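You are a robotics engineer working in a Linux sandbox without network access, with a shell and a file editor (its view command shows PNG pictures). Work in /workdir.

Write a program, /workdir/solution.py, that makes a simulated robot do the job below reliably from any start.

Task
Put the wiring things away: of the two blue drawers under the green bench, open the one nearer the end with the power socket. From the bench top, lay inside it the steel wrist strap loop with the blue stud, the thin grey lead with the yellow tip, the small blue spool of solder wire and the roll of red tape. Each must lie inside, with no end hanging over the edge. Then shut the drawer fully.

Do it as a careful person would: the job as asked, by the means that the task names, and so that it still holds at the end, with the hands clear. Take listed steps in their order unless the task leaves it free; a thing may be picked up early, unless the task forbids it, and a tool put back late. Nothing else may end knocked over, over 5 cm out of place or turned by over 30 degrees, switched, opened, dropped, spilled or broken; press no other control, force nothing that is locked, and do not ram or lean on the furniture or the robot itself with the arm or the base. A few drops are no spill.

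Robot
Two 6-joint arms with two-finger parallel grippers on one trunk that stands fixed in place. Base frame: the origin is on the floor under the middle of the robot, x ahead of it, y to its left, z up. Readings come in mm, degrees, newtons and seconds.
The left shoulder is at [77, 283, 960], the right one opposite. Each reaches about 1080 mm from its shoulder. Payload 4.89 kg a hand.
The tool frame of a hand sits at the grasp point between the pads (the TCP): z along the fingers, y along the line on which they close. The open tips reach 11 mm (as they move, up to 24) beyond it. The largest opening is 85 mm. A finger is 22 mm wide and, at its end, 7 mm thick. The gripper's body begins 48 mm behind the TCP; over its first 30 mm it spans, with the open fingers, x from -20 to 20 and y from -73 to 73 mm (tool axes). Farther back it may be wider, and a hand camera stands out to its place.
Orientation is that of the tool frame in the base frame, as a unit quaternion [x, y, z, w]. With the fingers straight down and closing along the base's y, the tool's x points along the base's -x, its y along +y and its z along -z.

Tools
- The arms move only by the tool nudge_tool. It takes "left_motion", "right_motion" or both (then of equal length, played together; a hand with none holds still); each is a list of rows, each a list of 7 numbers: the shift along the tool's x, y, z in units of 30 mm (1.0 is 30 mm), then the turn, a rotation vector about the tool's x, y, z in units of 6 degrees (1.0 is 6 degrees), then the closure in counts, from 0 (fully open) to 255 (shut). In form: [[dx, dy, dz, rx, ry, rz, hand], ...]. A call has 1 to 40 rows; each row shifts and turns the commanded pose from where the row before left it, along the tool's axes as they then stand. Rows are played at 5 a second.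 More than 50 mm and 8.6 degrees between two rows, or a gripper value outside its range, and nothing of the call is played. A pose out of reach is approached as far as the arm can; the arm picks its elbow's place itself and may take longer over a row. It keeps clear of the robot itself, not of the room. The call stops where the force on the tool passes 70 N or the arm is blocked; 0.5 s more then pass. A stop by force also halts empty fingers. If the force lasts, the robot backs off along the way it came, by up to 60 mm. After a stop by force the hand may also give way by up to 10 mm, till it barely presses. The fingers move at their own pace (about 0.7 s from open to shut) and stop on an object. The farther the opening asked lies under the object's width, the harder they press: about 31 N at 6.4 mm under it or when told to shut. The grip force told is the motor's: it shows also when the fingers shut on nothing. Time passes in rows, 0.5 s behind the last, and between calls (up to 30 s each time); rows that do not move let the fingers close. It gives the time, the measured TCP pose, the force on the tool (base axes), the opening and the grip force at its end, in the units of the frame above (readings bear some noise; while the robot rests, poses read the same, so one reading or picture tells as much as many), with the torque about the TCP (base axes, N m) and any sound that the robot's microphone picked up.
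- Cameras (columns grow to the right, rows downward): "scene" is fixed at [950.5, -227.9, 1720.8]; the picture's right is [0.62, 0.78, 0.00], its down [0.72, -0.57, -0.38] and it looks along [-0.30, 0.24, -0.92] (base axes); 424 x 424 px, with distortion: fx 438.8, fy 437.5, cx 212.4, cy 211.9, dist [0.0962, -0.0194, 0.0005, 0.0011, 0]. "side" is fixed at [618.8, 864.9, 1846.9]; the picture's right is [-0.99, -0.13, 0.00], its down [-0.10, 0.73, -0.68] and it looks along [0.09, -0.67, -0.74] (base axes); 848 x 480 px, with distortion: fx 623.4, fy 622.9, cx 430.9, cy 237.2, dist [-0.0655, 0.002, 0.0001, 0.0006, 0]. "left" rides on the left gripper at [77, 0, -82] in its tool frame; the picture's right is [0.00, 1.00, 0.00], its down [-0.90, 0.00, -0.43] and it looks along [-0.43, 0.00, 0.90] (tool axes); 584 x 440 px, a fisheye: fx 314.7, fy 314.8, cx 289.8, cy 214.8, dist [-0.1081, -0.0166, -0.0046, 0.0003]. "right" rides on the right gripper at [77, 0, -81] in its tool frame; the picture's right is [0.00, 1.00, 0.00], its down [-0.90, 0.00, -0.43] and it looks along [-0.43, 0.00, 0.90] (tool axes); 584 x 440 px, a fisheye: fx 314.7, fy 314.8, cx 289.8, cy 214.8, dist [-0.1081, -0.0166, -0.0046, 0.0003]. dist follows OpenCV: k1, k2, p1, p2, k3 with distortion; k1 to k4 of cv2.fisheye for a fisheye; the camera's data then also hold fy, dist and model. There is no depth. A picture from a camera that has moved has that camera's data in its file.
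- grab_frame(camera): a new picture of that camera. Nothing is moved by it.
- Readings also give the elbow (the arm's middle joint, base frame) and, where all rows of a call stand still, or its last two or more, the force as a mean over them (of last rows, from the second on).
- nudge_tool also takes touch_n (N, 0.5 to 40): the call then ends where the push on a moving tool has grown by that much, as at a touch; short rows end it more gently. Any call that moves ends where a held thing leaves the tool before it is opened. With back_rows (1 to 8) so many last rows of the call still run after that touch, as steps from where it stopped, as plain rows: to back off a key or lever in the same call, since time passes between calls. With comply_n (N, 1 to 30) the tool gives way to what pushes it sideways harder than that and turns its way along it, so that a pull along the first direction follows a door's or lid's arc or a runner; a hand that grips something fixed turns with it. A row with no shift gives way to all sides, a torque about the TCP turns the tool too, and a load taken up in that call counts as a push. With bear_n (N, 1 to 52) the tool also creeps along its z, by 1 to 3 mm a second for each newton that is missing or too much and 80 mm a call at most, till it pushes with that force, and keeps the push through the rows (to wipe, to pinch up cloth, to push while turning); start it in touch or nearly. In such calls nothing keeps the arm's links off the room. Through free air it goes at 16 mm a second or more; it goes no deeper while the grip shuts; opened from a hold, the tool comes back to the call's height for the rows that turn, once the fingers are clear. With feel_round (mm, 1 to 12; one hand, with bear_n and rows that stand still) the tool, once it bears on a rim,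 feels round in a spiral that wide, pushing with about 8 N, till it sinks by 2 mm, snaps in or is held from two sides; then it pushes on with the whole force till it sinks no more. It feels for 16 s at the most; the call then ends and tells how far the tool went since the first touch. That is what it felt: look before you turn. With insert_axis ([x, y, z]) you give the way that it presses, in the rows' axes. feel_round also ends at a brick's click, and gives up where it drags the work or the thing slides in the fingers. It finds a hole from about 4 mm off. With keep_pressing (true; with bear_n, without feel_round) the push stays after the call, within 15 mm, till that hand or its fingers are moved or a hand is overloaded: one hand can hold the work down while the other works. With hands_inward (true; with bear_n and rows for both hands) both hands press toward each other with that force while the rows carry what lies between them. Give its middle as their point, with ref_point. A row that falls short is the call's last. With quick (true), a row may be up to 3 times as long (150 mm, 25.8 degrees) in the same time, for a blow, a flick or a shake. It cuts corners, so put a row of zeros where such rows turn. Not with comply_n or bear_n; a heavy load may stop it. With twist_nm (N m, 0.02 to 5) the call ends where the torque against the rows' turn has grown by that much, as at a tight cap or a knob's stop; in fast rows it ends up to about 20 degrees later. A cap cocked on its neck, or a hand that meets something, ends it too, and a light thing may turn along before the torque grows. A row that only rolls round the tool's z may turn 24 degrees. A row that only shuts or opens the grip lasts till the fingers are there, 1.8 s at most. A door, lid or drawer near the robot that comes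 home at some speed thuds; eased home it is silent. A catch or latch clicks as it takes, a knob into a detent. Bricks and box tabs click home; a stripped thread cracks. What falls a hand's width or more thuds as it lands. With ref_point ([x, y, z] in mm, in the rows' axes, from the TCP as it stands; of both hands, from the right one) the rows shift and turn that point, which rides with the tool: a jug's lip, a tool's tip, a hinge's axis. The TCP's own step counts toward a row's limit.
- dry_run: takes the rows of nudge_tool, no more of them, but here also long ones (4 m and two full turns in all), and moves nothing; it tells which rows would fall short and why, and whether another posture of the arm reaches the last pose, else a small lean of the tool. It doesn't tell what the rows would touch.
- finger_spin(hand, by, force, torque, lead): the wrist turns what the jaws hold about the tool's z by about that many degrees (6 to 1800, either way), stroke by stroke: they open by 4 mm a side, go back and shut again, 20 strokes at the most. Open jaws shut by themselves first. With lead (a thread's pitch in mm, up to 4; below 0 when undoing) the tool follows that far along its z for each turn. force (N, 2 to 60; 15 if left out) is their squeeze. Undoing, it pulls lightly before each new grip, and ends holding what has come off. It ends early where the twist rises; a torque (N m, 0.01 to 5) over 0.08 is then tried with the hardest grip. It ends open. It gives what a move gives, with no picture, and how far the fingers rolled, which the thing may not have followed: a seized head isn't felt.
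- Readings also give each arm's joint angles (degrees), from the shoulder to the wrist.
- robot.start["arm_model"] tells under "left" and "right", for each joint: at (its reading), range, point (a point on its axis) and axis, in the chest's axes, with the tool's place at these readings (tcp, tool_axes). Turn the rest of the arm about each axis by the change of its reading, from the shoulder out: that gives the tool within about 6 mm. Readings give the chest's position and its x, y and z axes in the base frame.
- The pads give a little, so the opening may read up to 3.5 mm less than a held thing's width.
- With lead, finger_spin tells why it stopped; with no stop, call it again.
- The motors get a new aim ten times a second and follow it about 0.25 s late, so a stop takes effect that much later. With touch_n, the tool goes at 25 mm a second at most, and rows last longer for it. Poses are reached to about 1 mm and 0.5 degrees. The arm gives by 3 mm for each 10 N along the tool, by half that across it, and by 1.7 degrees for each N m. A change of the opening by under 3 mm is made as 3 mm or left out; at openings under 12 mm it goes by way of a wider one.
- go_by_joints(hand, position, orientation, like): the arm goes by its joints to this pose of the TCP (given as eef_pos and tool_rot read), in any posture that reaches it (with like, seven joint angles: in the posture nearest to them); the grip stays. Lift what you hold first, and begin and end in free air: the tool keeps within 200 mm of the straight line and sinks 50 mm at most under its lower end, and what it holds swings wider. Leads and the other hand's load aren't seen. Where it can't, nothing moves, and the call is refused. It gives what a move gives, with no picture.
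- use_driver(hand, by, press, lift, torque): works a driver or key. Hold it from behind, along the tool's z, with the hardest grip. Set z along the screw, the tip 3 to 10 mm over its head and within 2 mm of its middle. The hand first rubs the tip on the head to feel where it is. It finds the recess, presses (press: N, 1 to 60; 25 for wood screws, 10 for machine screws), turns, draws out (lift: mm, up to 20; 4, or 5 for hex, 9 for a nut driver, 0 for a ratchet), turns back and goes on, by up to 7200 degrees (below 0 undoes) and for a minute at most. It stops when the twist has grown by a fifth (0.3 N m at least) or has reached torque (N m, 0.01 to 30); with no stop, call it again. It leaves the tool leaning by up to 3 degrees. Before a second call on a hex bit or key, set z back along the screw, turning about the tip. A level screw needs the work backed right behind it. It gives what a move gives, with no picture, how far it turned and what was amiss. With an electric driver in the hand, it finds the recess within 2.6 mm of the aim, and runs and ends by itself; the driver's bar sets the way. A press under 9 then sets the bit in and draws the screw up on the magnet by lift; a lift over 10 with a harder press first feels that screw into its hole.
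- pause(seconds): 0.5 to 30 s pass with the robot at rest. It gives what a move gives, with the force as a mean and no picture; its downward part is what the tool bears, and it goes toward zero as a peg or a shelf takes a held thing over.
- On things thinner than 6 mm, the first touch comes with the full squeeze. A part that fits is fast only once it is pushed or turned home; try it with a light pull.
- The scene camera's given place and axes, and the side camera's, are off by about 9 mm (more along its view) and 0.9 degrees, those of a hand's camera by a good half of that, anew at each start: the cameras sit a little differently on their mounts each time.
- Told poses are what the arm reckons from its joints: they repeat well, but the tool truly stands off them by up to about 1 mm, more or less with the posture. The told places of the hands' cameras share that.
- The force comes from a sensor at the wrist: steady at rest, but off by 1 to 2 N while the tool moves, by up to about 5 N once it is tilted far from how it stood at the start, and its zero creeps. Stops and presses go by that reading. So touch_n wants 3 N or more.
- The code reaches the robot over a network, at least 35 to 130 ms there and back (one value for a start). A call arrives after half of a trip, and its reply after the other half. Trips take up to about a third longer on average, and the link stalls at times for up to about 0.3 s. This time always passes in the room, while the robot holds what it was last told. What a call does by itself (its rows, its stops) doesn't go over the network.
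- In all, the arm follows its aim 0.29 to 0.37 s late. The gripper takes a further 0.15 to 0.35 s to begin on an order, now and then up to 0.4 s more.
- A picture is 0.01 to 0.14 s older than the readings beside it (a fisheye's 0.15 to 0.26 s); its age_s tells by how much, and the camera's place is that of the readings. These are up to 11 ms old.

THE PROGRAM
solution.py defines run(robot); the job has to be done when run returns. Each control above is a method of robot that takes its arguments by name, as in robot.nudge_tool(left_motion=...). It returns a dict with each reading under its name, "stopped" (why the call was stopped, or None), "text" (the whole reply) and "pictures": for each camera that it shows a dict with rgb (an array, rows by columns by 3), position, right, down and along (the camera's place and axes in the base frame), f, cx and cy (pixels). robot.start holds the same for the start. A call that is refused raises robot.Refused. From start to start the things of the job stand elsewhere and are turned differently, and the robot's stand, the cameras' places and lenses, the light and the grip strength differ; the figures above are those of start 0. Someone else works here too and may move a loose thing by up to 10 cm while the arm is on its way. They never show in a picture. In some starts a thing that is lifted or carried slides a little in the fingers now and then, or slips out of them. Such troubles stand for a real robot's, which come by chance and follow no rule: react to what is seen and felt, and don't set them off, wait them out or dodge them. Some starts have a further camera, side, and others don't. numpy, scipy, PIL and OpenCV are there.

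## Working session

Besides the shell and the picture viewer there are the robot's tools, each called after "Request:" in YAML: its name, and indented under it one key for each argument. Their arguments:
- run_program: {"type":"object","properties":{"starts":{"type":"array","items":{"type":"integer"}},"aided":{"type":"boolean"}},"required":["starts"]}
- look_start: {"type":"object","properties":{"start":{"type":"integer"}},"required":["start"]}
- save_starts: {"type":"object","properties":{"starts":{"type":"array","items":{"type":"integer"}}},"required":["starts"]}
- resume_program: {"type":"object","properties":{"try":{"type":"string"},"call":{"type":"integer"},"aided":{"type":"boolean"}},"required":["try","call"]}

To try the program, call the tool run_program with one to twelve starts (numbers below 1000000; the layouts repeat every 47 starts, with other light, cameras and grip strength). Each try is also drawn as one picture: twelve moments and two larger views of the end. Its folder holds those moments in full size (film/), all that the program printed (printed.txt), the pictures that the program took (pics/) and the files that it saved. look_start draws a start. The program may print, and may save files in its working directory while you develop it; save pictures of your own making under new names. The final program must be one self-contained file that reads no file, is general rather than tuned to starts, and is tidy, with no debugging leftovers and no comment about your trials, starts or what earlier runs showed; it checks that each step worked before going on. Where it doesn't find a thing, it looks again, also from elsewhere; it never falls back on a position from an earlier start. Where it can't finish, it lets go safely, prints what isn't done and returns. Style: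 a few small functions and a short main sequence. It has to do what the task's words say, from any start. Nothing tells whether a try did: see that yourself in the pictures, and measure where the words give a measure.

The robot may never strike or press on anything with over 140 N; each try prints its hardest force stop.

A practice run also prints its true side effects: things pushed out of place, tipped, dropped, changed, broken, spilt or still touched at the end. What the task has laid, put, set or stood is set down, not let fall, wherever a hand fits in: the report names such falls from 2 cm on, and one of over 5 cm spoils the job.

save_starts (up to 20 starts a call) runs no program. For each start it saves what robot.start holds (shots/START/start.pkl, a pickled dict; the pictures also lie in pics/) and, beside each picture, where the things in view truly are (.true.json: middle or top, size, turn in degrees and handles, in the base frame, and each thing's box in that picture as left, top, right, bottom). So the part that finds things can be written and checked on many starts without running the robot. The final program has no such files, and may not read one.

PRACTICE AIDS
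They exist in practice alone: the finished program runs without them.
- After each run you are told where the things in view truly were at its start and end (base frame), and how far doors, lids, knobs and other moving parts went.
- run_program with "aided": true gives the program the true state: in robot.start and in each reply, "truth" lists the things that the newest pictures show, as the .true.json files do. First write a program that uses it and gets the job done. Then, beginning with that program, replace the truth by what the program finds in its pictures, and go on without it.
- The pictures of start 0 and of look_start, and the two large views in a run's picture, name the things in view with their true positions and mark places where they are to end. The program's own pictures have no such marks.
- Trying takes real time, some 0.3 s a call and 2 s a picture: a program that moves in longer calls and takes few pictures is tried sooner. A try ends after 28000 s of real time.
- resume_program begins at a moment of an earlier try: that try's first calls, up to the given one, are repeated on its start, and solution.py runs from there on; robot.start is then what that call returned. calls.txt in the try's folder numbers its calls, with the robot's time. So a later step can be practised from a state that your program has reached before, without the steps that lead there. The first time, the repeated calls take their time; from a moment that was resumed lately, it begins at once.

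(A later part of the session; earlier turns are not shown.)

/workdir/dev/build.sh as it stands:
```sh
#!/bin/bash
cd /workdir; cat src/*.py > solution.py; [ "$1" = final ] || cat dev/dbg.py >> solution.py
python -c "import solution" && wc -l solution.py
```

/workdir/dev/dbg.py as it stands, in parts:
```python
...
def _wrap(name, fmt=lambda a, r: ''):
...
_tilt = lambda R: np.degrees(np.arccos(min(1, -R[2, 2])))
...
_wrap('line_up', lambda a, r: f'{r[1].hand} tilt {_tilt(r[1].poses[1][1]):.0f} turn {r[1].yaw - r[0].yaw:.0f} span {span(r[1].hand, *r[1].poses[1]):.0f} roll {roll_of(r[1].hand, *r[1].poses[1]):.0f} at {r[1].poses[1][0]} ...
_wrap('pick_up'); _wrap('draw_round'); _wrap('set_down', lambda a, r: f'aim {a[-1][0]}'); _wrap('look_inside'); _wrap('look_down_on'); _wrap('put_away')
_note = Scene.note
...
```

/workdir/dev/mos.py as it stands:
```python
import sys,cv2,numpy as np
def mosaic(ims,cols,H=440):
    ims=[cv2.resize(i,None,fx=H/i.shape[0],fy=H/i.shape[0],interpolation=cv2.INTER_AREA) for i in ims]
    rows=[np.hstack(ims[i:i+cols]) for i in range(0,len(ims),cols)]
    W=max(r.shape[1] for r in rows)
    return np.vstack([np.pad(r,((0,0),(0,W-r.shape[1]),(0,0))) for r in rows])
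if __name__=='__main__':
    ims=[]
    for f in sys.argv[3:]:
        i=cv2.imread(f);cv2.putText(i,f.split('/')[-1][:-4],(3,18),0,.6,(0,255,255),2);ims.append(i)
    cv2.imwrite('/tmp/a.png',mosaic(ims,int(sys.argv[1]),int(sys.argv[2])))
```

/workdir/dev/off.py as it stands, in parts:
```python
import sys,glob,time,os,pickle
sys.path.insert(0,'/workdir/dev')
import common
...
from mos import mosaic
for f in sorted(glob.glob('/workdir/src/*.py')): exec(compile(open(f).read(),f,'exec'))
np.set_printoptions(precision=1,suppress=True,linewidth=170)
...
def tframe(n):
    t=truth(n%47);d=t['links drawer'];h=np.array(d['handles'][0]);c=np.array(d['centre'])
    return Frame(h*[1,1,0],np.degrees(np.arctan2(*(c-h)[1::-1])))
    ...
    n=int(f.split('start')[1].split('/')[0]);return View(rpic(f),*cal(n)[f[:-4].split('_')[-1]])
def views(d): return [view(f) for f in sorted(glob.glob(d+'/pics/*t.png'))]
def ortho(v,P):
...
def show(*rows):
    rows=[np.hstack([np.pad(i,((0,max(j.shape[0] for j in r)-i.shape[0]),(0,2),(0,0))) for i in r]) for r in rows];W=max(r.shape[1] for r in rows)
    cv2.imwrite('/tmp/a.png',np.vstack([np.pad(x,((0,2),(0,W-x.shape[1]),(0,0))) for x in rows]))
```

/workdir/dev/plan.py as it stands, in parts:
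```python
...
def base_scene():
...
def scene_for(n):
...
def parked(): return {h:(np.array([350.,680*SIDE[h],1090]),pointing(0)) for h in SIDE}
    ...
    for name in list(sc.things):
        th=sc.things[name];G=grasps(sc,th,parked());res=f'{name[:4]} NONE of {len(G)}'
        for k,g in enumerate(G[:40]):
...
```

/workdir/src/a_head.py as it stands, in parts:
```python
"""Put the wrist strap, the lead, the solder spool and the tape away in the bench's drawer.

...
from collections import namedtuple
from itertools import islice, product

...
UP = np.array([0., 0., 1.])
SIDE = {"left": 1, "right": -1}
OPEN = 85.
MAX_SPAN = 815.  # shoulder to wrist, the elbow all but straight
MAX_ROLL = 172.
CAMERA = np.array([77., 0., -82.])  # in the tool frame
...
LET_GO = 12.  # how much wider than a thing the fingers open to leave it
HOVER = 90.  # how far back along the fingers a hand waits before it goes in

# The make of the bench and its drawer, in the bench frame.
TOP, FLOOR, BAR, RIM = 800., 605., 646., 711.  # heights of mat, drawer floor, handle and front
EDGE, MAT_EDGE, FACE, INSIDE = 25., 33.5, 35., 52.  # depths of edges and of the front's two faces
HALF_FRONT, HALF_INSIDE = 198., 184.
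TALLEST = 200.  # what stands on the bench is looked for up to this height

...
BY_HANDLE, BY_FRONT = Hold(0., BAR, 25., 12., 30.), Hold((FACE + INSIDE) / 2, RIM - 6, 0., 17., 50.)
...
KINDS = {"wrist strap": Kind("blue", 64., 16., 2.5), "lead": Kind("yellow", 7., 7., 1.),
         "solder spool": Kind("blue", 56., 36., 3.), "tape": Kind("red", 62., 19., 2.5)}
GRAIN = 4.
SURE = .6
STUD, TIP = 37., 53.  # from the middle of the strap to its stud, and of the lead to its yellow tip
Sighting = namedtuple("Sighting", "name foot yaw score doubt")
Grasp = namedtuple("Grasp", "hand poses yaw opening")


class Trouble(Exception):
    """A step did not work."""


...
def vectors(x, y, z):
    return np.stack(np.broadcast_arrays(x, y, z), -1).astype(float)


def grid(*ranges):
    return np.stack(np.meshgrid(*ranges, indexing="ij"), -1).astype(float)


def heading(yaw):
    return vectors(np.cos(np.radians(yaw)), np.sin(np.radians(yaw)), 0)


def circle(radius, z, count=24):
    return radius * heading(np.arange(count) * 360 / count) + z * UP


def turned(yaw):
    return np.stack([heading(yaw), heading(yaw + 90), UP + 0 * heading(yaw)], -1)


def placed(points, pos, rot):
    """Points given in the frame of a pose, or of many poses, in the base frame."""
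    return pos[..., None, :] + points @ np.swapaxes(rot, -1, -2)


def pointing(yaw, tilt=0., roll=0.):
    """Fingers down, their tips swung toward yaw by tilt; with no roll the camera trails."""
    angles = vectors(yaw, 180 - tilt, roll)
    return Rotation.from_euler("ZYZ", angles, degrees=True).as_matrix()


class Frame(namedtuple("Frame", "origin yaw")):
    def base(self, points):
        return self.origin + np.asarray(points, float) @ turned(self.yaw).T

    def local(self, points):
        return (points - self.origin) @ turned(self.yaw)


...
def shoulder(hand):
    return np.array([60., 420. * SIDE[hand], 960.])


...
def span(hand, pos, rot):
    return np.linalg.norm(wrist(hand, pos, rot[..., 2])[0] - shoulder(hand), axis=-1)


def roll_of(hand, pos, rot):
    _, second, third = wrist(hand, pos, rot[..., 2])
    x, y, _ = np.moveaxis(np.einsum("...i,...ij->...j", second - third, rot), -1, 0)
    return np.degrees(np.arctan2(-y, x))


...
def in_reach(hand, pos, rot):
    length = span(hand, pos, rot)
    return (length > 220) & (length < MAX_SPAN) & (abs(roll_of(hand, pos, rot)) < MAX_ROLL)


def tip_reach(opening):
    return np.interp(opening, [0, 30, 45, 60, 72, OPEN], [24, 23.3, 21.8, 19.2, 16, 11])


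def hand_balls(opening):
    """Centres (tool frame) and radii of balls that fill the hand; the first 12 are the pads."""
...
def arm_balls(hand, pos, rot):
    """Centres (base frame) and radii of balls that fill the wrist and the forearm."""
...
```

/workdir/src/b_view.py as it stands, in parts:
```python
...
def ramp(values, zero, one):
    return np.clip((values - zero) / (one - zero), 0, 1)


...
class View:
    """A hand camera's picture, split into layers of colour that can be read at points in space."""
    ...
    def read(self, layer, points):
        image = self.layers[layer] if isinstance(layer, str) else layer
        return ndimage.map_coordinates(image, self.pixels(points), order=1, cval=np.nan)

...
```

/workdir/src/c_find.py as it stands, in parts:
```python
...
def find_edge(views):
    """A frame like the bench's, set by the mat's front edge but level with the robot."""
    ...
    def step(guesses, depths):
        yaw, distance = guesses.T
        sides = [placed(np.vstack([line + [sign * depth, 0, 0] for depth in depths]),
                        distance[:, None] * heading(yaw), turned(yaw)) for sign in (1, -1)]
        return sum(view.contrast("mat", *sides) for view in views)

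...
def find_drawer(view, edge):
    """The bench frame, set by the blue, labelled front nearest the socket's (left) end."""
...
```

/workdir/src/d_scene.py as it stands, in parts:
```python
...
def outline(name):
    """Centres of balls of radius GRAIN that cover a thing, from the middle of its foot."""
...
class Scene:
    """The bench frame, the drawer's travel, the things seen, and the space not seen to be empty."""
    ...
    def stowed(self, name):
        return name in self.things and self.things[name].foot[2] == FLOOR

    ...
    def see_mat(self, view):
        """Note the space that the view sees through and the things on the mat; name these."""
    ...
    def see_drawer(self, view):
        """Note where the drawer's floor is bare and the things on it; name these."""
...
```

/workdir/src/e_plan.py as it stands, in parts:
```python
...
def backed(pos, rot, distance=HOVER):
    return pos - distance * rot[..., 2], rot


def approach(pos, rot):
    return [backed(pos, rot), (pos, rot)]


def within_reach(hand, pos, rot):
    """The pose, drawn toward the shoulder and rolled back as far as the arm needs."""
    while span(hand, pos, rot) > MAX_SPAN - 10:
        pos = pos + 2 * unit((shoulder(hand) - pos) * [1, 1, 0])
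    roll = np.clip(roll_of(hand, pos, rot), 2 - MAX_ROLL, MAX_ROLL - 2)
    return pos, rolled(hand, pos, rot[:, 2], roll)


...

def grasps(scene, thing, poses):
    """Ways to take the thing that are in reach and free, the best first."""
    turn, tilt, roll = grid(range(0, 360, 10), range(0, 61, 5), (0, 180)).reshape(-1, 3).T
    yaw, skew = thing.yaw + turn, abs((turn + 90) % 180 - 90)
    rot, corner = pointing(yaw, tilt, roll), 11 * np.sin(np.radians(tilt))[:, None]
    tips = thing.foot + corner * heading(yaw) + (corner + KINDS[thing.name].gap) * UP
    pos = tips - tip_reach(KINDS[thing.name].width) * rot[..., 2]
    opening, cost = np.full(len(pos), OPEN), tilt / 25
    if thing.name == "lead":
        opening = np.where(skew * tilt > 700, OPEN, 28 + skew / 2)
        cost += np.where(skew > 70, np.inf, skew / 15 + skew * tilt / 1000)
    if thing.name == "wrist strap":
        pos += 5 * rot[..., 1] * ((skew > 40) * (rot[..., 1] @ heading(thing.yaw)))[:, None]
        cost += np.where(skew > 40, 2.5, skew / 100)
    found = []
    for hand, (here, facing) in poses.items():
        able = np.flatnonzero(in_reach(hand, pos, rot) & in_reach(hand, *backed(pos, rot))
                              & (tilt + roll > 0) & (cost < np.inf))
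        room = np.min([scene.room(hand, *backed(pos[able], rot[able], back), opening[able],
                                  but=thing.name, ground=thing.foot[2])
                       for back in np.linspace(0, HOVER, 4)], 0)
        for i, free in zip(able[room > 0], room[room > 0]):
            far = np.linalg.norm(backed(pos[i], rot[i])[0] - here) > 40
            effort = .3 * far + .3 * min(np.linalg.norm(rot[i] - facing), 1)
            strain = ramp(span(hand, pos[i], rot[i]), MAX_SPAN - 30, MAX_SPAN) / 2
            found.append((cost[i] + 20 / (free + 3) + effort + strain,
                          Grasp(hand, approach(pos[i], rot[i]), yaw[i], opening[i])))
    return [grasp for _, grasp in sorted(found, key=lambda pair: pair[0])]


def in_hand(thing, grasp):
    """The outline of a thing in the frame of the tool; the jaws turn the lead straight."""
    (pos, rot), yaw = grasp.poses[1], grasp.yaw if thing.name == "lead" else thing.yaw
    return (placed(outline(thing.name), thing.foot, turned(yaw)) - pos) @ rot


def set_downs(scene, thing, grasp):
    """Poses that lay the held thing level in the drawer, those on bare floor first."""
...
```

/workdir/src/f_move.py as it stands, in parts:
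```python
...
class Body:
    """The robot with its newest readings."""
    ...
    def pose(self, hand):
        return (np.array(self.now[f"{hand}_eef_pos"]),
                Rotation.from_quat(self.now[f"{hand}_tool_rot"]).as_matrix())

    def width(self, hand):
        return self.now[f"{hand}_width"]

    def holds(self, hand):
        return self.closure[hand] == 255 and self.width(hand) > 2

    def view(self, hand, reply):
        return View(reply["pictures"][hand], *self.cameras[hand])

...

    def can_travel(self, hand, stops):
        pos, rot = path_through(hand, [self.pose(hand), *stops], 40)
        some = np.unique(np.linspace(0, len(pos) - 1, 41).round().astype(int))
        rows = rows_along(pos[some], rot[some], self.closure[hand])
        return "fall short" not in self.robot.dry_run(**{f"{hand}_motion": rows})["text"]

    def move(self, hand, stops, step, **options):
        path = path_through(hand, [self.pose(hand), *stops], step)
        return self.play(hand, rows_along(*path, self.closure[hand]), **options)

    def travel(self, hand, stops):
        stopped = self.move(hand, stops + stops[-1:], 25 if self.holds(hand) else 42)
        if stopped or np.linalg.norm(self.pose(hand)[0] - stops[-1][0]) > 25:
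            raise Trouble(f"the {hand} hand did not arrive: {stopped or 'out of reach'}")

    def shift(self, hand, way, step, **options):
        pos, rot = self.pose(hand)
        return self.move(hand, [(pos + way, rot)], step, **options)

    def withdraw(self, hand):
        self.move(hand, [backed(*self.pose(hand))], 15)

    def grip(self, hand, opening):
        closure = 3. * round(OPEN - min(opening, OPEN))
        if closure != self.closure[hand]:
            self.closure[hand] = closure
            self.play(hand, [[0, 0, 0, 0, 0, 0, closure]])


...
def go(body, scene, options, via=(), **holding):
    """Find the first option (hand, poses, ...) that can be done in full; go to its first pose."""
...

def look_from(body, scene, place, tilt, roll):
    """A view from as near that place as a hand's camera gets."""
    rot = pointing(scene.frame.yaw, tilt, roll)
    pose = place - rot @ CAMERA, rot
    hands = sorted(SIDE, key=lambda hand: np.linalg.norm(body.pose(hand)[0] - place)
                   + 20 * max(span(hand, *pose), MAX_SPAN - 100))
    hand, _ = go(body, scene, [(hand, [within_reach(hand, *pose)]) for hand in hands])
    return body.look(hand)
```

```bash
cd /workdir && cp -r src src_v9 && cp -r runs/009_* data/ && python - <<'E'
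import re
def sub(f,a,b,n=1):
    s=open(f).read(); assert s.count(a)==n,(f,a,s.count(a)); open(f,'w').write(s.replace(a,b))
def between(f,a,b,new):
    s=open(f).read(); i=s.index(a); j=s.index(b,i) if b else len(s); open(f,'w').write(s[:i]+new+s[j:])
H='src/a_head.py'
sub(H,"from itertools","from contextlib import suppress\nfrom itertools")
sub(H,"MAX_SPAN = 815.  # shoulder to wrist, the elbow all but straight","MIN_SPAN, MAX_SPAN = 220., 815.  # from shoulder to wrist")
sub(H,"HOVER = 90.  # how far back along the fingers a hand waits before it goes in\n",
"HOVER = 90.  # how far back along the fingers a hand waits before it goes in\nPULL = 60.  # how far a thing at the end of the reach is drawn nearer\n")
between(H,"GRAIN = 4.","\n\nclass Trouble",'''STUD, TIP = 37., 53.  # from the middle of the strap to its stud, and of the lead to its yellow tip
GRAIN = 4.  # radius of the balls that stand for things
SURE = .6  # the likeness at which a thing counts as seen
Sighting = namedtuple("Sighting", "name foot yaw score doubt")
Grasp = namedtuple("Grasp", "hand poses yaw opening use")  # use: "lift", "drag" or "rake"
''')
P='src/e_plan.py'
between(P,"def grasps(","def in_hand(",'''def grasp_choices(hand, thing):
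    """Poses, yaws, openings, uses and costs of the grasps of a thing that the hand can reach."""
    turn, tilt, roll = grid(range(0, 360, 10), range(0, 61, 5), (0, 180)).reshape(-1, 3).T
    kind, yaw, skew = KINDS[thing.name], thing.yaw + turn, abs((turn + 90) % 180 - 90)
    rot, corner = pointing(yaw, tilt, roll), 11 * np.sin(np.radians(tilt))[:, None]
    tips = thing.foot + corner * heading(yaw) + (corner + kind.gap) * UP
    opening, outward, cost = np.full(len(yaw), OPEN), heading(yaw), tilt / 25
    rake = (thing.name == "lead") & (skew > 40) & (tilt > 10)  # leaning jaws would ride over it
    if thing.name == "lead":
        opening[~rake] = 28 + skew[~rake] / 2
        outward[~rake] = heading(thing.yaw + 180 * np.round(turn[~rake] / 180))
        cost += np.where(skew > 70, np.inf, skew / 15 + skew * tilt / 1000 + 2 * rake)
    if thing.name == "wrist strap":
        tips += 5 * rot[..., 1] * ((skew > 40) * (rot[..., 1] @ heading(thing.yaw)))[:, None]
        cost += np.where(skew > 40, 2.5, skew / 100)
    pos = tips - tip_reach(np.where(rake, OPEN, kind.width))[:, None] * rot[..., 2]
    short = np.clip(1.05 * (span(hand, pos, rot) - MAX_SPAN + 1), 0, np.where(opening < OPEN, 60, 25))
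    pos -= short[:, None] * outward
    use = np.select([rake, short > 6], ["rake", "drag"], "lift")
    able = (in_reach(hand, pos, rot) & in_reach(hand, *backed(pos, rot))
            & (tilt + roll > 0) & (cost < np.inf))
    return [part[able] for part in (pos, rot, yaw, opening, use, cost + short / 3)]


def grasps(scene, thing, poses):
    """Ways to take the thing that are in reach and free, the best first."""
    found = []
    for hand, (here, facing) in poses.items():
        pos, rot, yaw, opening, use, cost = grasp_choices(hand, thing)
        way = [backed(pos, rot, back)[0] for back in np.linspace(0, HOVER, 4)]
        drawn = pos - PULL * heading(yaw) * (use != "lift")[:, None]
        room = np.min([scene.room(hand, place, rot, opening, but=thing.name, ground=TOP)
                       for place in (*way, drawn)], 0)
        cost += ramp(span(hand, pos, rot), MAX_SPAN - 30, MAX_SPAN) / 2
        cost += .3 * (np.linalg.norm(way[-1] - here, axis=-1) > 40)
        cost += .3 * np.minimum(np.linalg.norm(rot - facing, axis=(1, 2)), 1)
        found += [(cost[i] + 20 / (room[i] + 3),
                   Grasp(hand, approach(pos[i], rot[i]), yaw[i], opening[i], use[i]))
                  for i in np.flatnonzero(room > 0)]
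    return [grasp for _, grasp in sorted(found, key=lambda pair: pair[0])]


''')
sub(H,"(length > 220)","(length > MIN_SPAN)")
M='src/f_move.py'
between(M,"    def view(self","    def can_travel",'''    def ask(self, control, **arguments):
        try:
            return getattr(self.robot, control)(**arguments)
        except self.robot.Refused as refusal:
            raise Trouble(f"{control} was refused: {refusal}") from refusal

    def settle(self):
        self.now = self.ask("pause", seconds=.5)

    def look(self, hand):
        self.grip(hand, OPEN)
        self.settle()
        return View(self.ask("grab_frame", camera=hand)["pictures"][hand], *self.cameras[hand])

    def play(self, hand, rows, **options):
        """Play the rows; tell why they were stopped, if they were."""
        for first in range(0, len(rows), 40):
            motion = {f"{hand}_motion": rows[first:first + 40]}
            self.now = self.ask("nudge_tool", **motion, **options)
            if self.now["stopped"]:
                break
        return self.now["stopped"]

''')
sub(M,'self.robot.dry_run(**{','self.ask("dry_run", **{')
between(M,"def look_from(",None,'''def look_from(body, scene, place, lean, roll):
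    """A view from as near that place as a camera gets, leaning by so much into the bench."""
    options = []
    for hand, spin in product(SIDE, (0, 180)):
        rot = pointing(scene.frame.yaw, lean + (25 if spin else -25), spin)
        pos = place - rot @ CAMERA
        cost = (np.linalg.norm(body.pose(hand)[0] - place) + 1500 * (spin != roll)
                + 20 * max(span(hand, pos, rot), MAX_SPAN - 100))
        options.append((hand, [within_reach(hand, pos, rot)], cost))
    return body.look(go(body, scene, sorted(options, key=lambda option: option[2]))[0])
''')
J='src/g_job.py'
open(J,'w').write('''

# ---------------------------------------------------------------- looking

def look_over_bench(body, scene, shift=0):
    """Views across the mat from its edge, and down on its middle, from left to right."""
    middle = scene.frame.local(np.zeros(3))[1] + shift
    for index, along in enumerate((390, 130, -130, -390)):
        for depth, lean in ((-30, 20), (350, 0))[::(-1) ** index]:
            place = scene.frame.base([depth, middle + along, EYE])
            with suppress(Trouble):
                yield look_from(body, scene, place, lean, 180)


def look_down_on(body, scene, foot):
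    return scene.see_mat(look_from(body, scene, vectors(*foot[:2], EYE), 0, 180))


def look_inside(body, scene):
    place = scene.frame.base([INSIDE - scene.pulled + 80, 0, 960])
    return scene.see_drawer(look_from(body, scene, place, 25, 0))


def find_bench(body):
    """Views that show the bench's edge: as the hands stand, or else from looking about."""
    views = [body.look(hand) for hand in SIDE]
    for hand, yaw in product(SIDE, (-40, 0, 40)):
        edge = find_edge(views)
        if edge:
            return edge, views
        place = vectors(*body.pose(hand)[0][:2], EYE)
        body.travel(hand, [within_reach(hand, place, pointing(yaw, 10))])
        views.append(body.look(hand))
    raise Trouble("the bench is not in sight")


def survey(body):
    """Find the bench, what lies on it, and the drawer."""
    edge, views = find_bench(body)
    scene = Scene(edge)
    for view in views:
        scene.see_mat(view)
    for view in look_over_bench(body, scene):
        scene.see_mat(view)
        views.append(view)
    edge = find_edge(views) or edge
    for along in (180, 400, -50):
        frame = find_drawer(look_from(body, scene, edge.base([-225, along, 1080]), 25, 0), edge)
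        if frame:
            scene.frame = frame
            return scene
    raise Trouble("the drawer is not in sight")


def locate(body, scene, name):
    views = (view for shift in (0, 130) for view in look_over_bench(body, scene, shift))
    while name not in scene.things:
        view = next(views, None)
        if not view:
            raise Trouble("it is not in sight")
        scene.see_mat(view)
    return scene.things[name]


# ---------------------------------------------------------------- the drawer

def drawer_holds(scene, hold, goals):
    for goal, hand, roll in product(goals, SIDE, (90, -90)):
        rot = pointing(scene.frame.yaw, hold.tilt, roll * SIDE[hand])
        start, end = (backed(scene.frame.base([hold.depth - pulled, 0, hold.height]), rot, 8)
                      for pulled in (scene.pulled, goal))
        yield hand, [*approach(*start), end, backed(*end)], goal


def slide_drawer(body, scene, hold, *goals):
    """Slide the drawer to the first of these travels that an arm can reach; 0 presses it home."""
    hand, poses, goal = go(body, scene, drawer_holds(scene, hold, goals))
    inward = heading(scene.frame.yaw)
    shut = poses[1][0] + scene.pulled * inward

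    def push(way, step, **options):
        stopped = body.shift(hand, way * inward, step, **options)
        scene.pulled = (shut - body.pose(hand)[0]) @ inward
        return stopped

    body.grip(hand, hold.opening)
    body.travel(hand, [backed(*poses[1], 40)])
    if not body.move(hand, poses[1:2], 5, touch_n=10):
        body.grip(hand, 0)
    there = False
    if abs(body.width(hand) - hold.width) < 4:
        stopped = push(scene.pulled - max(goal, 8), 15, comply_n=8)
        if goal and not stopped:
            push(np.clip(goal - scene.pulled, -15, 15), 5)  # takes the strain off the fingers
        there = (abs(scene.pulled - goal) < 25 if goal else
                 any(push(36, 1, touch_n=force) and scene.pulled < 7 for force in (15, 40)))
    body.grip(hand, hold.opening)
    body.withdraw(hand)
    if not there:
        raise Trouble(f"it stands {scene.pulled:.0f} mm out, not {goal} mm")


def open_drawer(body, scene):
    if scene.pulled < 120:
        slide_drawer(body, scene, BY_HANDLE, 150, 135)
    slide_drawer(body, scene, BY_FRONT, 345, 315, 285, 255)
    look_inside(body, scene)


def shut_drawer(body, scene):
    if scene.pulled > 150:
        slide_drawer(body, scene, BY_FRONT, 125)
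    slide_drawer(body, scene, BY_HANDLE, 0)


# ---------------------------------------------------------------- the things

def go_in(body, grasp):
    """Bring the fingers round the thing; tell whether they got there without meeting anything."""
    hand, (pos, rot) = grasp.hand, grasp.poses[1]
    body.grip(hand, grasp.opening)
    body.travel(hand, [backed(pos, rot, 65)])
    stopped = body.move(hand, [(pos, rot)] * 2, 5, touch_n=6)
    return not stopped or body.pose(hand)[0][2] < pos[2] + 3


def draw_nearer(body, grasp):
    """Slide a thing that cannot be lifted where it lies: between the tips, or behind one."""
    if go_in(body, grasp) and grasp.use == "drag":
        body.grip(grasp.hand, 0)
    body.shift(grasp.hand, -PULL * heading(grasp.yaw), 5, touch_n=10)
    body.grip(grasp.hand, grasp.opening)
    body.withdraw(grasp.hand)


def hover_over(body, scene, thing):
    options = grasps(scene, thing, {hand: body.pose(hand) for hand in SIDE})[:40]
    try:
        return go(body, scene, (grasp for grasp in options
                                if grasp.use != "lift" or any(set_downs(scene, thing, grasp))))
    except Trouble:
        del scene.things[thing.name]
        look_down_on(body, scene, thing.foot)
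        raise


def line_up(body, scene, name):
    """Bring a hand over the thing, till its own camera shows the thing lying as expected."""
    for _ in range(8):
        thing = locate(body, scene, name)
        grasp = hover_over(body, scene, thing)
        if name not in scene.see_mat(body.look(grasp.hand)):
            del scene.things[name]
            look_down_on(body, scene, thing.foot)
            continue
        seen, (pos, rot) = scene.things[name], grasp.poses[1]
        if np.linalg.norm(seen.foot - thing.foot) < 5 and heading(seen.yaw - thing.yaw)[0] > .99:
            grasp = grasp._replace(poses=approach(pos + seen.foot - thing.foot, rot))
            del scene.things[name]
            if grasp.use == "lift":
                return seen, grasp
            draw_nearer(body, grasp)
            scene.see_mat(body.look(grasp.hand))
    raise Trouble("it does not lie where a hand can lift it")


def pick_up(body, thing, grasp):
    hand, (pos, rot) = grasp.hand, grasp.poses[1]
    if go_in(body, grasp):
        body.grip(hand, 0)
    if not -7 < body.width(hand) - KINDS[thing.name].width < 12:
        body.grip(hand, grasp.opening)
    body.move(hand, [backed(pos, rot, 45 / -rot[2, 2])], 12)
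    if not body.holds(hand):
        raise Trouble("the fingers do not hold it")


def set_down(body, grasp):
    """Lower the held thing till it touches, let go of it there and withdraw."""
    hand, lowest = grasp.hand, grasp.poses[1][0][2] - TOP + FLOOR
    for force in (4, 8):
        height = body.pose(hand)[0][2] - lowest
        if height > 14:
            body.shift(hand, -(height + 5) * UP, 3, touch_n=force)
    body.grip(hand, body.width(hand) + LET_GO)
    body.withdraw(hand)


def carry(body, scene, thing, grasp):
    """Take the thing to the drawer by way of the bench's edge above it, or else put it back."""
    hand, load = grasp.hand, in_hand(thing, grasp)
    brink = scene.frame.base([EDGE + 55, np.clip(scene.frame.local(thing.foot)[1], -90, 90), 0])
    try:
        pick_up(body, thing, grasp)
        _, poses = go(body, scene, set_downs(scene, thing, grasp), [brink], load=load)
        body.travel(hand, [above(*poses[1])])
        set_down(body, grasp)
    except Trouble:
        body.settle()
        if body.holds(hand):
            with suppress(Trouble):
                go(body, scene, [(hand, [above(*grasp.poses[1])])], load=load)
        if body.holds(hand):
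            set_down(body, grasp)
        if thing.name in look_down_on(body, scene, body.pose(hand)[0]):
            raise


def put_away(body, scene, name):
    if not scene.stowed(name):
        carry(body, scene, *line_up(body, scene, name))
        if name not in look_inside(body, scene):
            raise Trouble("it is not to be seen in the drawer")


# ---------------------------------------------------------------- the job

def tried(purpose, step, *arguments):
    """Do a step, up to three times; give its result, or True, if it works."""
    for _ in range(3):
        try:
            return step(*arguments) or True
        except Trouble as trouble:
            print(f"A try to {purpose} failed: {trouble}")
    return None


def run(robot):
    body = Body(robot)
    scene = tried("find the drawer", survey, body)
    if not scene:
        print("Not done: the drawer was not found, and nothing is put away.")
        return
    if tried("open the drawer", open_drawer, body, scene):
        for name in 2 * list(KINDS):
            tried(f"put away the {name}", put_away, body, scene, name)
    undone = [f"the {name} is not in the drawer" for name in KINDS if not scene.stowed(name)]
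    if not tried("shut the drawer", shut_drawer, body, scene):
        undone.append("the drawer is not shut")
    for hand in SIDE:
        tried(f"take the {hand} hand clear", park, body, scene, hand)
    print(f"Not done: {'; '.join(undone)}." if undone else "All four lie in the shut drawer.")
''')
sub(P,"def approach(",'''def above(pos, rot):
    return pos + 25 * UP, rot


def approach(''')
sub(H,"TALLEST = 200.","EYE = 1160.  # the height from which the mat is looked over\nTALLEST = 200.")
sub('dev/dbg.py',"_wrap('draw_round')","_wrap('draw_nearer', lambda a, r: f'{a[1].use} tilt {_tilt(a[1].poses[1][1]):.0f} yaw {a[1].yaw:.0f} {a[1].poses[1][0]}')")
sub('dev/dbg.py',"lambda a, r: f'aim {a[-1][0]}'","lambda a, r: f'aim z {a[1].poses[1][0][2] - TOP + FLOOR:.1f}'")
E
dev/build.sh
cat > /tmp/t4.py <<'E'
import sys;sys.path.insert(0,'/workdir/dev')
from plan import *
import off
d='/workdir/data/009_start4'
sc=Scene(tframe(4));sc.pulled=338;sc.bare=base_scene()[1]
for f in sorted(glob.glob(d+'/pics/*t.png')):
    sc.see_mat(view(f))
    t=sc.things.get('solder spool')
    if t and t.foot[0]>1100: break
print(f,t)
t0=time.time();G=grasps(sc,t,parked());print(len(G),time.time()-t0)
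for g in G[:8]:
    p,R=g.poses[1];print(g.hand,g.use,g.yaw,tilt(R),roll_of(g.hand,p,R),p,span(g.hand,p,R),sc.room(g.hand,p[None],R[None],g.opening,but=t.name,ground=TOP))
print([x for x in grasp_choices('left',t)[2:]])
show([cv2.imread(f)])
E
python /tmp/t4.py
```

```text
953 solution.py
/workdir/data/009_start4/pics/143_left.png Sighting(name='solder spool', foot=array([1110.9,  128.5,  800. ]), yaw=0.0, score=np.float64(1.0), doubt=np.float64(5.441841319626781))
0 0.11336684226989746
[array([  0.,   0.,   0., 330., 330., 330., 330., 330., 330., 330., 330., 340., 340., 340., 340., 340., 340., 340., 350., 350., 350., 350.]), array([85., 85., 85., 85., 85., 85., 85., 85., 85., 85., 85., 85., 85., 85., 85., 85., 85., 85., 85., 85., 85., 85.]), array(['drag', 'drag', 'drag', 'drag', 'drag', 'drag', 'drag', 'drag', 'drag', 'drag', 'drag', 'drag', 'drag', 'drag', 'drag', 'drag', 'drag', 'lift', 'drag', 'drag',
       'drag', 'drag'], dtype='<U4'), array([9. , 7.8, 7.5, 9.6, 9.6, 7.3, 7.3, 6. , 6. , 5.7, 5.7, 8.4, 8.4, 6. , 6. , 4.6, 4.6, 4.2, 8.9, 6.6, 5.2, 4.7])]
```

View /tmp/a.png

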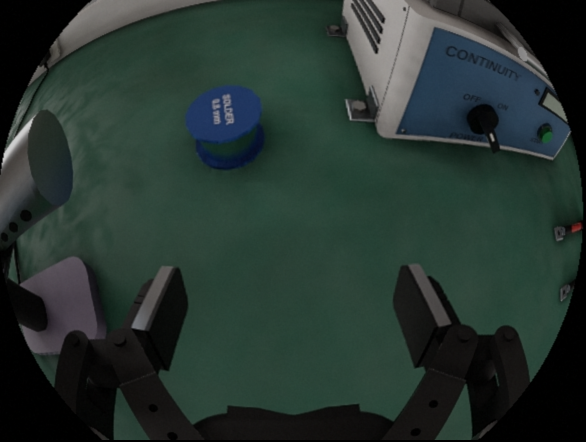

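```bash
cd /workdir && cat >> /tmp/t4.py <<'E'
pos,rot,yaw,op,use,cost=grasp_choices('left',t)
tree=cKDTree(sc.clutter)
for i in range(len(pos)):
    out=[]
    for back in (0,30,60,90):
        p=backed(pos[i],rot[i],back)[0];c,r=hand_balls(85.);a,ar=arm_balls('left',p,rot[i]);B=np.vstack([placed(c,p,rot[i]),a]);r=np.r_[r,ar]
        d,j=tree.query(B);k=(d-r).argmin();out.append(f'{(d-r-4)[k]:.0f} b{k} {sc.clutter[j[k]].round()} r{sc.room("left",p[None],rot[i][None],85.,but=t.name,ground=TOP)[0]:.0f}')
    print(yaw[i],round(tilt(rot[i])),round(roll_of('left',pos[i],rot[i])),*out,sep=' | ')
C=sc.clutter
im=np.zeros((500,500,3),'u1');im2=im.copy()
for p in C[np.argsort(C[:,2])]:
    x,y=int(400-p[1]),int(1300-p[0])
    if 0<=x<500 and 0<=y<500: cv2.circle(im,(x,y),3,[int(v) for v in cv2.applyColorMap(np.uint8([[(p[2]-800)*1.25]]),cv2.COLORMAP_JET)[0,0]],-1)
for p in C[np.argsort(-C[:,2])]:
    x,y=int(400-p[1]),int(1300-p[0])
    if 0<=x<500 and 0<=y<500: cv2.circle(im2,(x,y),3,[int(v) for v in cv2.applyColorMap(np.uint8([[(p[2]-800)*1.25]]),cv2.COLORMAP_JET)[0,0]],-1)
for i in (im,im2):cv2.circle(i,(int(400-t.foot[1]),int(1300-t.foot[0])),28,(255,255,255),1)
show([im,im2])
E
python /tmp/t4.py | tail -22
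```

```text
0.0 | 50 | -7 | -1 b22 [994. 160. 937.] r-1 | -1 b22 [994. 160. 937.] r-1 | -0 b21 [994. 160. 955.] r-0 | 0 b15 [980. 195. 937.] r0
0.0 | 55 | -6 | 7 b34 [912. 277. 865.] r-13 | 1 b21 [994. 160. 937.] r1 | 2 b21 [994. 160. 949.] r2 | 8 b15 [968. 207. 931.] r8
0.0 | 60 | -5 | 5 b34 [905. 295. 841.] r-24 | 2 b21 [994. 160. 937.] r-10 | 9 b21 [994. 160. 937.] r5 | 19 b15 [968. 207. 931.] r19
330.0 | 45 | 19 | -44 b23 [986. 202. 937.] r-44 | -43 b23 [968. 213. 961.] r-43 | -42 b22 [968. 207. 955.] r-42 | -32 b22 [961. 225. 967.] r-32
330.0 | 45 | -161 | -44 b23 [986. 202. 937.] r-44 | -43 b23 [968. 213. 961.] r-43 | -42 b22 [968. 207. 955.] r-42 | -32 b22 [961. 225. 967.] r-32
330.0 | 50 | 18 | -40 b24 [962. 213. 955.] r-40 | -39 b23 [962. 207. 949.] r-39 | -39 b22 [968. 207. 937.] r-39 | -39 b22 [955. 225. 961.] r-39
330.0 | 50 | -162 | -40 b24 [962. 213. 955.] r-40 | -39 b23 [962. 207. 949.] r-39 | -39 b22 [968. 207. 937.] r-39 | -39 b22 [955. 225. 961.] r-39
330.0 | 55 | 16 | -44 b24 [956. 219. 937.] r-44 | -42 b23 [962. 213. 931.] r-42 | -44 b22 [962. 213. 931.] r-44 | -40 b22 [943. 230. 943.] r-40
330.0 | 55 | -164 | -44 b24 [956. 219. 937.] r-44 | -42 b23 [962. 213. 931.] r-42 | -44 b22 [962. 213. 931.] r-44 | -40 b22 [943. 230. 943.] r-40
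330.0 | 60 | 14 | -38 b24 [955. 225. 925.] r-38 | -39 b26 [882. 264. 973.] r-39 | -40 b26 [858. 281. 985.] r-40 | -40 b25 [858. 281. 985.] r-40
330.0 | 60 | -166 | -38 b24 [955. 225. 925.] r-38 | -39 b26 [882. 264. 973.] r-39 | -40 b26 [858. 281. 985.] r-40 | -40 b25 [858. 281. 985.] r-40
340.0 | 45 | 10 | -37 b23 [987. 178. 943.] r-37 | -36 b22 [987. 178. 943.] r-36 | -28 b22 [974. 195. 949.] r-28 | -23 b19 [986. 196. 937.] r-23
340.0 | 45 | -170 | -37 b23 [987. 178. 943.] r-37 | -36 b22 [987. 178. 943.] r-36 | -28 b22 [974. 195. 949.] r-28 | -23 b18 [986. 196. 937.] r-23
340.0 | 50 | 9 | -29 b23 [981. 183. 943.] r-29 | -28 b22 [993. 178. 937.] r-28 | -27 b22 [974. 195. 943.] r-27 | -20 b15 [1003.  226.  919.] r-20
340.0 | 50 | -171 | -29 b23 [981. 183. 943.] r-29 | -28 b22 [993. 178. 937.] r-28 | -27 b22 [974. 195. 943.] r-27 | -20 b14 [1003.  226.  919.] r-20
340.0 | 55 | 8 | -21 b24 [962. 207. 943.] r-21 | -21 b23 [968. 201. 943.] r-21 | -22 b20 [993. 166. 949.] r-22 | -18 b17 [979. 225. 919.] r-18
340.0 | 55 | -172 | -21 b24 [962. 207. 943.] r-21 | -21 b23 [968. 201. 943.] r-21 | -21 b22 [968. 201. 943.] r-21 | -18 b16 [979. 225. 919.] r-18
340.0 | 60 | 7 | -13 b24 [962. 213. 931.] r-24 | -14 b23 [962. 213. 931.] r-14 | -20 b21 [993. 184. 937.] r-20 | -16 b17 [979. 231. 913.] r-16
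350.0 | 45 | 1 | -26 b23 [987. 166. 943.] r-26 | -27 b22 [994. 160. 937.] r-27 | -17 b17 [992. 202. 931.] r-17 | -21 b15 [986. 208. 931.] r-21
350.0 | 50 | 1 | -20 b23 [994. 160. 937.] r-20 | -21 b22 [994. 160. 937.] r-21 | -19 b21 [1000.  160.  955.] r-19 | -18 b17 [968. 207. 937.] r-18
350.0 | 55 | 1 | -10 b23 [994. 160. 937.] r-13 | -11 b22 [994. 160. 937.] r-11 | -21 b21 [994. 160. 949.] r-21 | -13 b17 [968. 207. 931.] r-13
350.0 | 60 | 1 | -1 b34 [905. 307. 841.] r-24 | -7 b21 [999. 166. 937.] r-10 | -16 b21 [987. 166. 943.] r-16 | -1 b17 [962. 219. 925.] r-1
```

View /tmp/a.png

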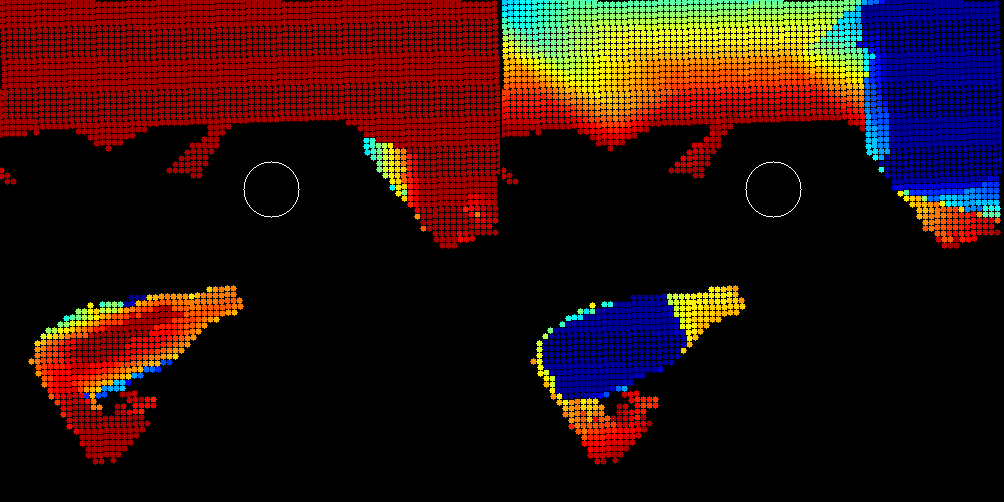

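```bash
cd /workdir && python - <<'E'
import sys;sys.path.insert(0,'dev')
from common import *
m=load(0)['arm_model']['left'];print({k:(v if k!='joints' else [(j['at'],j['range']) for j in v]) for k,v in m.items()} if isinstance(m,dict) else m)
def sub(f,a,b,n=1):
    s=open(f).read(); assert s.count(a)==n,(f,a,s.count(a)); open(f,'w').write(s.replace(a,b))
P='src/e_plan.py'
sub(P,"def grasp_choices(hand, thing):","def grasp_choices(hand, thing, step):")
sub(P,"    turn, tilt, roll = grid(range(0, 360, 10), range(0, 61, 5), (0, 180)).reshape(-1, 3).T\n","    angles = grid(np.arange(0, 360, step), np.arange(0, 61, step / 2), (0, 180))\n    turn, tilt, roll = angles.reshape(-1, 3).T\n")
sub(P,"def grasps(scene, thing, poses):","def grasps(scene, thing, poses, step=10):")
sub(P,"grasp_choices(hand, thing)\n","grasp_choices(hand, thing, step)\n")
E
cat > dev/mc.py <<'E'
from plan import *
def real_scene(d):
    n=int(d.split('start')[1]);f=f'/tmp/rs_{n}.pkl'
    if not os.path.exists(f):
        sc=Scene(tframe(n))
        for v in views(d)[:14]: sc.see_mat(v)
        pickle.dump(sc.clutter,open(f,'wb'))
    sc=scene_for(n);sc.clutter=pickle.load(open(f,'rb'));return n,sc
if __name__=='__main__':
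  rng=np.random.default_rng(1);tot={}
  for d in sys.argv[1:]:
    n,sc=real_scene(d);low=cKDTree(sc.clutter[sc.clutter[:,2]<840][:,:2])
    for name,th in list(sc.things.items()):
        k=0
        for _ in range(200):
            t=th._replace(foot=th.foot+rng.uniform(30,100)*heading(rng.uniform(0,360)),yaw=th.yaw+rng.uniform(-30,30))
            O=placed(outline(name),t.foot,turned(t.yaw))
            oth=np.vstack([placed(outline(m),o.foot,turned(o.yaw)) for m,o in sc.things.items() if m!=name])
            cl=min(low.query(O[:,:2])[0].min(),cKDTree(oth[:,:2]).query(O[:,:2])[0].min()-4)-4
            if cl<8 or sc.frame.local(O)[:,0].min()<45:continue
            res='none'
            for step in (10,2.5):
                t0=time.time();G=grasps(sc,t,parked(),step)
                g=next((g for g in G[:40] if g.use!='lift' or any(set_downs(sc,t,g))),None)
                if g:res=f'{step} {g.use}';break
            tot[res]=tot.get(res,0)+1
            if not res.startswith('10'):print(n,name,t.foot,'R%.0f cl%.0f'%(min(np.linalg.norm((t.foot-shoulder(h))[:2]) for h in SIDE),cl),res,len(G),'%.0fs'%(time.time()-t0),flush=True)
            k+=1
            if k==5:break
  print(tot)
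E
cd dev; (python mc.py ../data/009_start{2,24,28,30,34} > /tmp/m1 2>&1 &  python mc.py ../data/009_start{4,6} ../data/008_start0 ../data/006_start{3,25,38} >/tmp/m2 2>&1; wait); cat /tmp/m1 /tmp/m2
```

```text
{'at': [-6.96, 12.58, 0.0, 84.98, 97.57, 90.0, -6.99], 'range': [[-170.0, 170.0], [-95.0, 112.0], [0.0, 0.0], [2.0, 164.0], [-66.0, 273.0], [-170.0, 170.0], [-175.0, 175.0]], 'point': [[60.0, 420.0, 0.0], [76.7, 283.0, 0.0], [76.7, 283.0, 0.0], [152.7, 424.3, 414.8], [538.5, 471.3, 363.2], [553.8, 345.3, 363.2], [653.1, 357.4, 263.2]], 'axis': [[0.0, 0.0, -1.0], [-0.1212, 0.9926, 0.0], [0.0, 0.0, 0.0], [-0.1212, 0.9926, 0.0], [0.1212, -0.9926, 0.0], [0.9926, 0.1212, 0.0002], [-0.0001, -0.0001, 1.0]], 'slides': [False, False, False, False, False, False, False], 'tcp': [653.1, 357.4, 121.2], 'tool_axes': [[-1.0, 0.0006, -0.0001], [0.0006, 1.0, 0.0001], [0.0001, 0.0001, -1.0]]}
2 wrist strap [1114.7 -119.8  800. ] R1097 cl28 2.5 drag 38 0s
24 lead [1096.     0.6  800. ] R1118 cl55 none 0 0s
30 wrist strap [1128.1  -88.9  800. ] R1118 cl11 none 0 0s
34 solder spool [1099.6   21.4  800. ] R1113 cl13 none 0 0s
{'2.5 drag': 1, '10 lift': 94, 'none': 3, '10 rake': 1, '10 drag': 1}
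25 solder spool [ 661.2 -764.3  800. ] R693 cl12 none 0 3s
25 solder spool [ 612.2 -796.1  800. ] R668 cl33 none 0 3s
25 solder spool [ 641.  -777.3  800. ] R682 cl14 none 0 3s
25 solder spool [ 630.1 -829.6  800. ] R702 cl12 none 0 3s
25 solder spool [ 607.8 -842.   800. ] R692 cl13 none 0 2s
{'10 lift': 115, 'none': 5}
```

```bash
cd /workdir && cat >> dev/off.py <<'E'
def cmap(sc,c,half=250):
    C=sc.clutter;out=[]
    for sg in (1,-1):
        im=np.zeros((2*half,2*half,3),'u1');P=C[(abs(C[:,:2]-c[:2])<half).all(1)]
        for p in P[np.argsort(sg*P[:,2])]:
            cv2.circle(im,(int(half+c[1]-p[1]),int(half+c[0]-p[0])),3,[int(v) for v in cv2.applyColorMap(np.uint8([[(p[2]-800)*1.25]]),cv2.COLORMAP_JET)[0,0]],-1)
        for t in sc.things.values():
            for p in placed(outline(t.name),t.foot,turned(t.yaw)):cv2.circle(im,(int(half+c[1]-p[1]),int(half+c[0]-p[0])),3,(255,255,255),1)
        out.append(im)
    return out
E
cd dev; python - <<'E'
from mc import *
n,sc=real_scene('../data/006_start25');t=sc.things['solder spool'];print(t,len(grasps(sc,t,parked())))
fs=sorted(glob.glob('../data/009_start25/pics/*t.png'));print(fs)
show(cmap(sc,t.foot,220)+[cv2.imread(fs[-2])])
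E
```

```text
Sighting(name='solder spool', foot=array([ 693., -841.,  800.]), yaw=0.0, score=1, doubt=3) 0
['../data/009_start25/pics/000_left.png', '../data/009_start25/pics/000_right.png', '../data/009_start25/pics/006_left.png', '../data/009_start25/pics/013_right.png', '../data/009_start25/pics/018_right.png', '../data/009_start25/pics/022_right.png']
```

View /tmp/a.png

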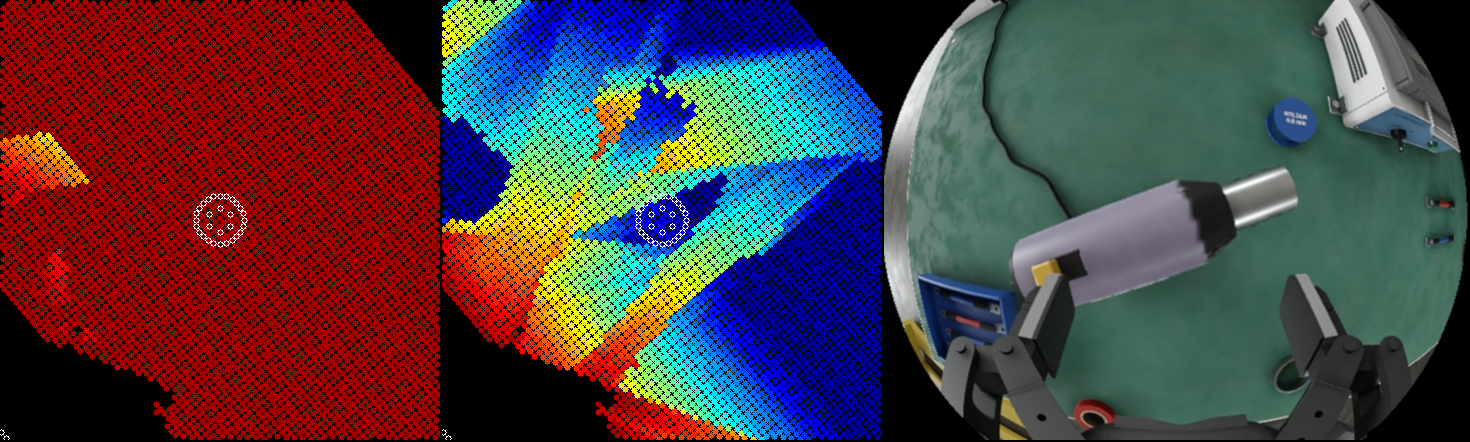

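```bash
cd /workdir && cat > dev/ed.py <<'E'
def sub(f,a,b,n=1):
    s=open(f).read(); assert s.count(a)==n,(f,a,s.count(a)); open(f,'w').write(s.replace(a,b))
def between(f,a,b,new):
    s=open(f).read(); i=s.index(a); j=s.index(b,i) if b else len(s); open(f,'w').write(s[:i]+new+s[j:])
H,V,F,S,P,M,J=['/workdir/src/'+x+'.py' for x in 'a_head b_view c_find d_scene e_plan f_move g_job'.split()]
E
cd dev && python - <<'E'
from ed import *
sub(P,"def grasps(scene, thing, poses, step=10):","def grasps(scene, thing, poses, step):")
sub(P,"    short = np.clip(1.05 * (span(hand, pos, rot) - MAX_SPAN + 1), 0, np.where(opening < OPEN, 60, 25))\n",
"    beyond = 1.05 * (span(hand, pos, rot) - MAX_SPAN + 1)\n    short = np.clip(beyond, 0, np.where(opening < OPEN, 60, 30))\n")
sub(J,"    options = grasps(scene, thing, {hand: body.pose(hand) for hand in SIDE})[:40]\n",
"    poses = {hand: body.pose(hand) for hand in SIDE}\n    options = grasps(scene, thing, poses, 10) or grasps(scene, thing, poses, 2.5)\n")
sub(J,"for grasp in options\n","for grasp in options[:40]\n")
sub('plan.py',"grasps(sc,th,parked())","grasps(sc,th,parked(),10)")
E
./build.sh; sed -i 's/grasps(sc,t,parked())/grasps(sc,t,parked(),2.5)/; /^print(\[x for/,$d' /tmp/t4.py; python /tmp/t4.py
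```

```text
956 solution.py
/workdir/data/009_start4/pics/143_left.png Sighting(name='solder spool', foot=array([1110.9,  128.5,  800. ]), yaw=0.0, score=np.float64(1.0), doubt=np.float64(5.441841319626781))
16 0.2537844181060791
left drag 2.5 53.74999999999999 171.77643356366124 [1083.5  127.3  823.6] 814.3472445739228 [9.1]
left drag 2.5 54.999999999999986 171.99683965019312 [1084.1  127.4  823.4] 814.3538975872586 [7.2]
left drag 2.5 52.49999999999999 171.5606167100293 [1082.7  127.3  823.8] 814.3433130944477 [7.2]
left drag 5.0 53.74999999999999 169.810019580988 [1080.5  125.9  823.6] 814.8810329025521 [11.4]
left drag 5.0 52.49999999999999 169.54580186874742 [1079.7  125.8  823.8] 814.8882951464759 [11.9]
left drag 2.5 51.24999999999999 171.34939386197067 [1081.7  127.3  824. ] 814.3417458324029 [5.5]
left drag 5.0 51.25000000000001 169.28742030385945 [1078.8  125.7  824. ] 814.9016955048611 [10.2]
left drag 5.0 54.99999999999999 170.08007659804312 [1081.   125.9  823.4] 814.8803520729947 [5.3]
```

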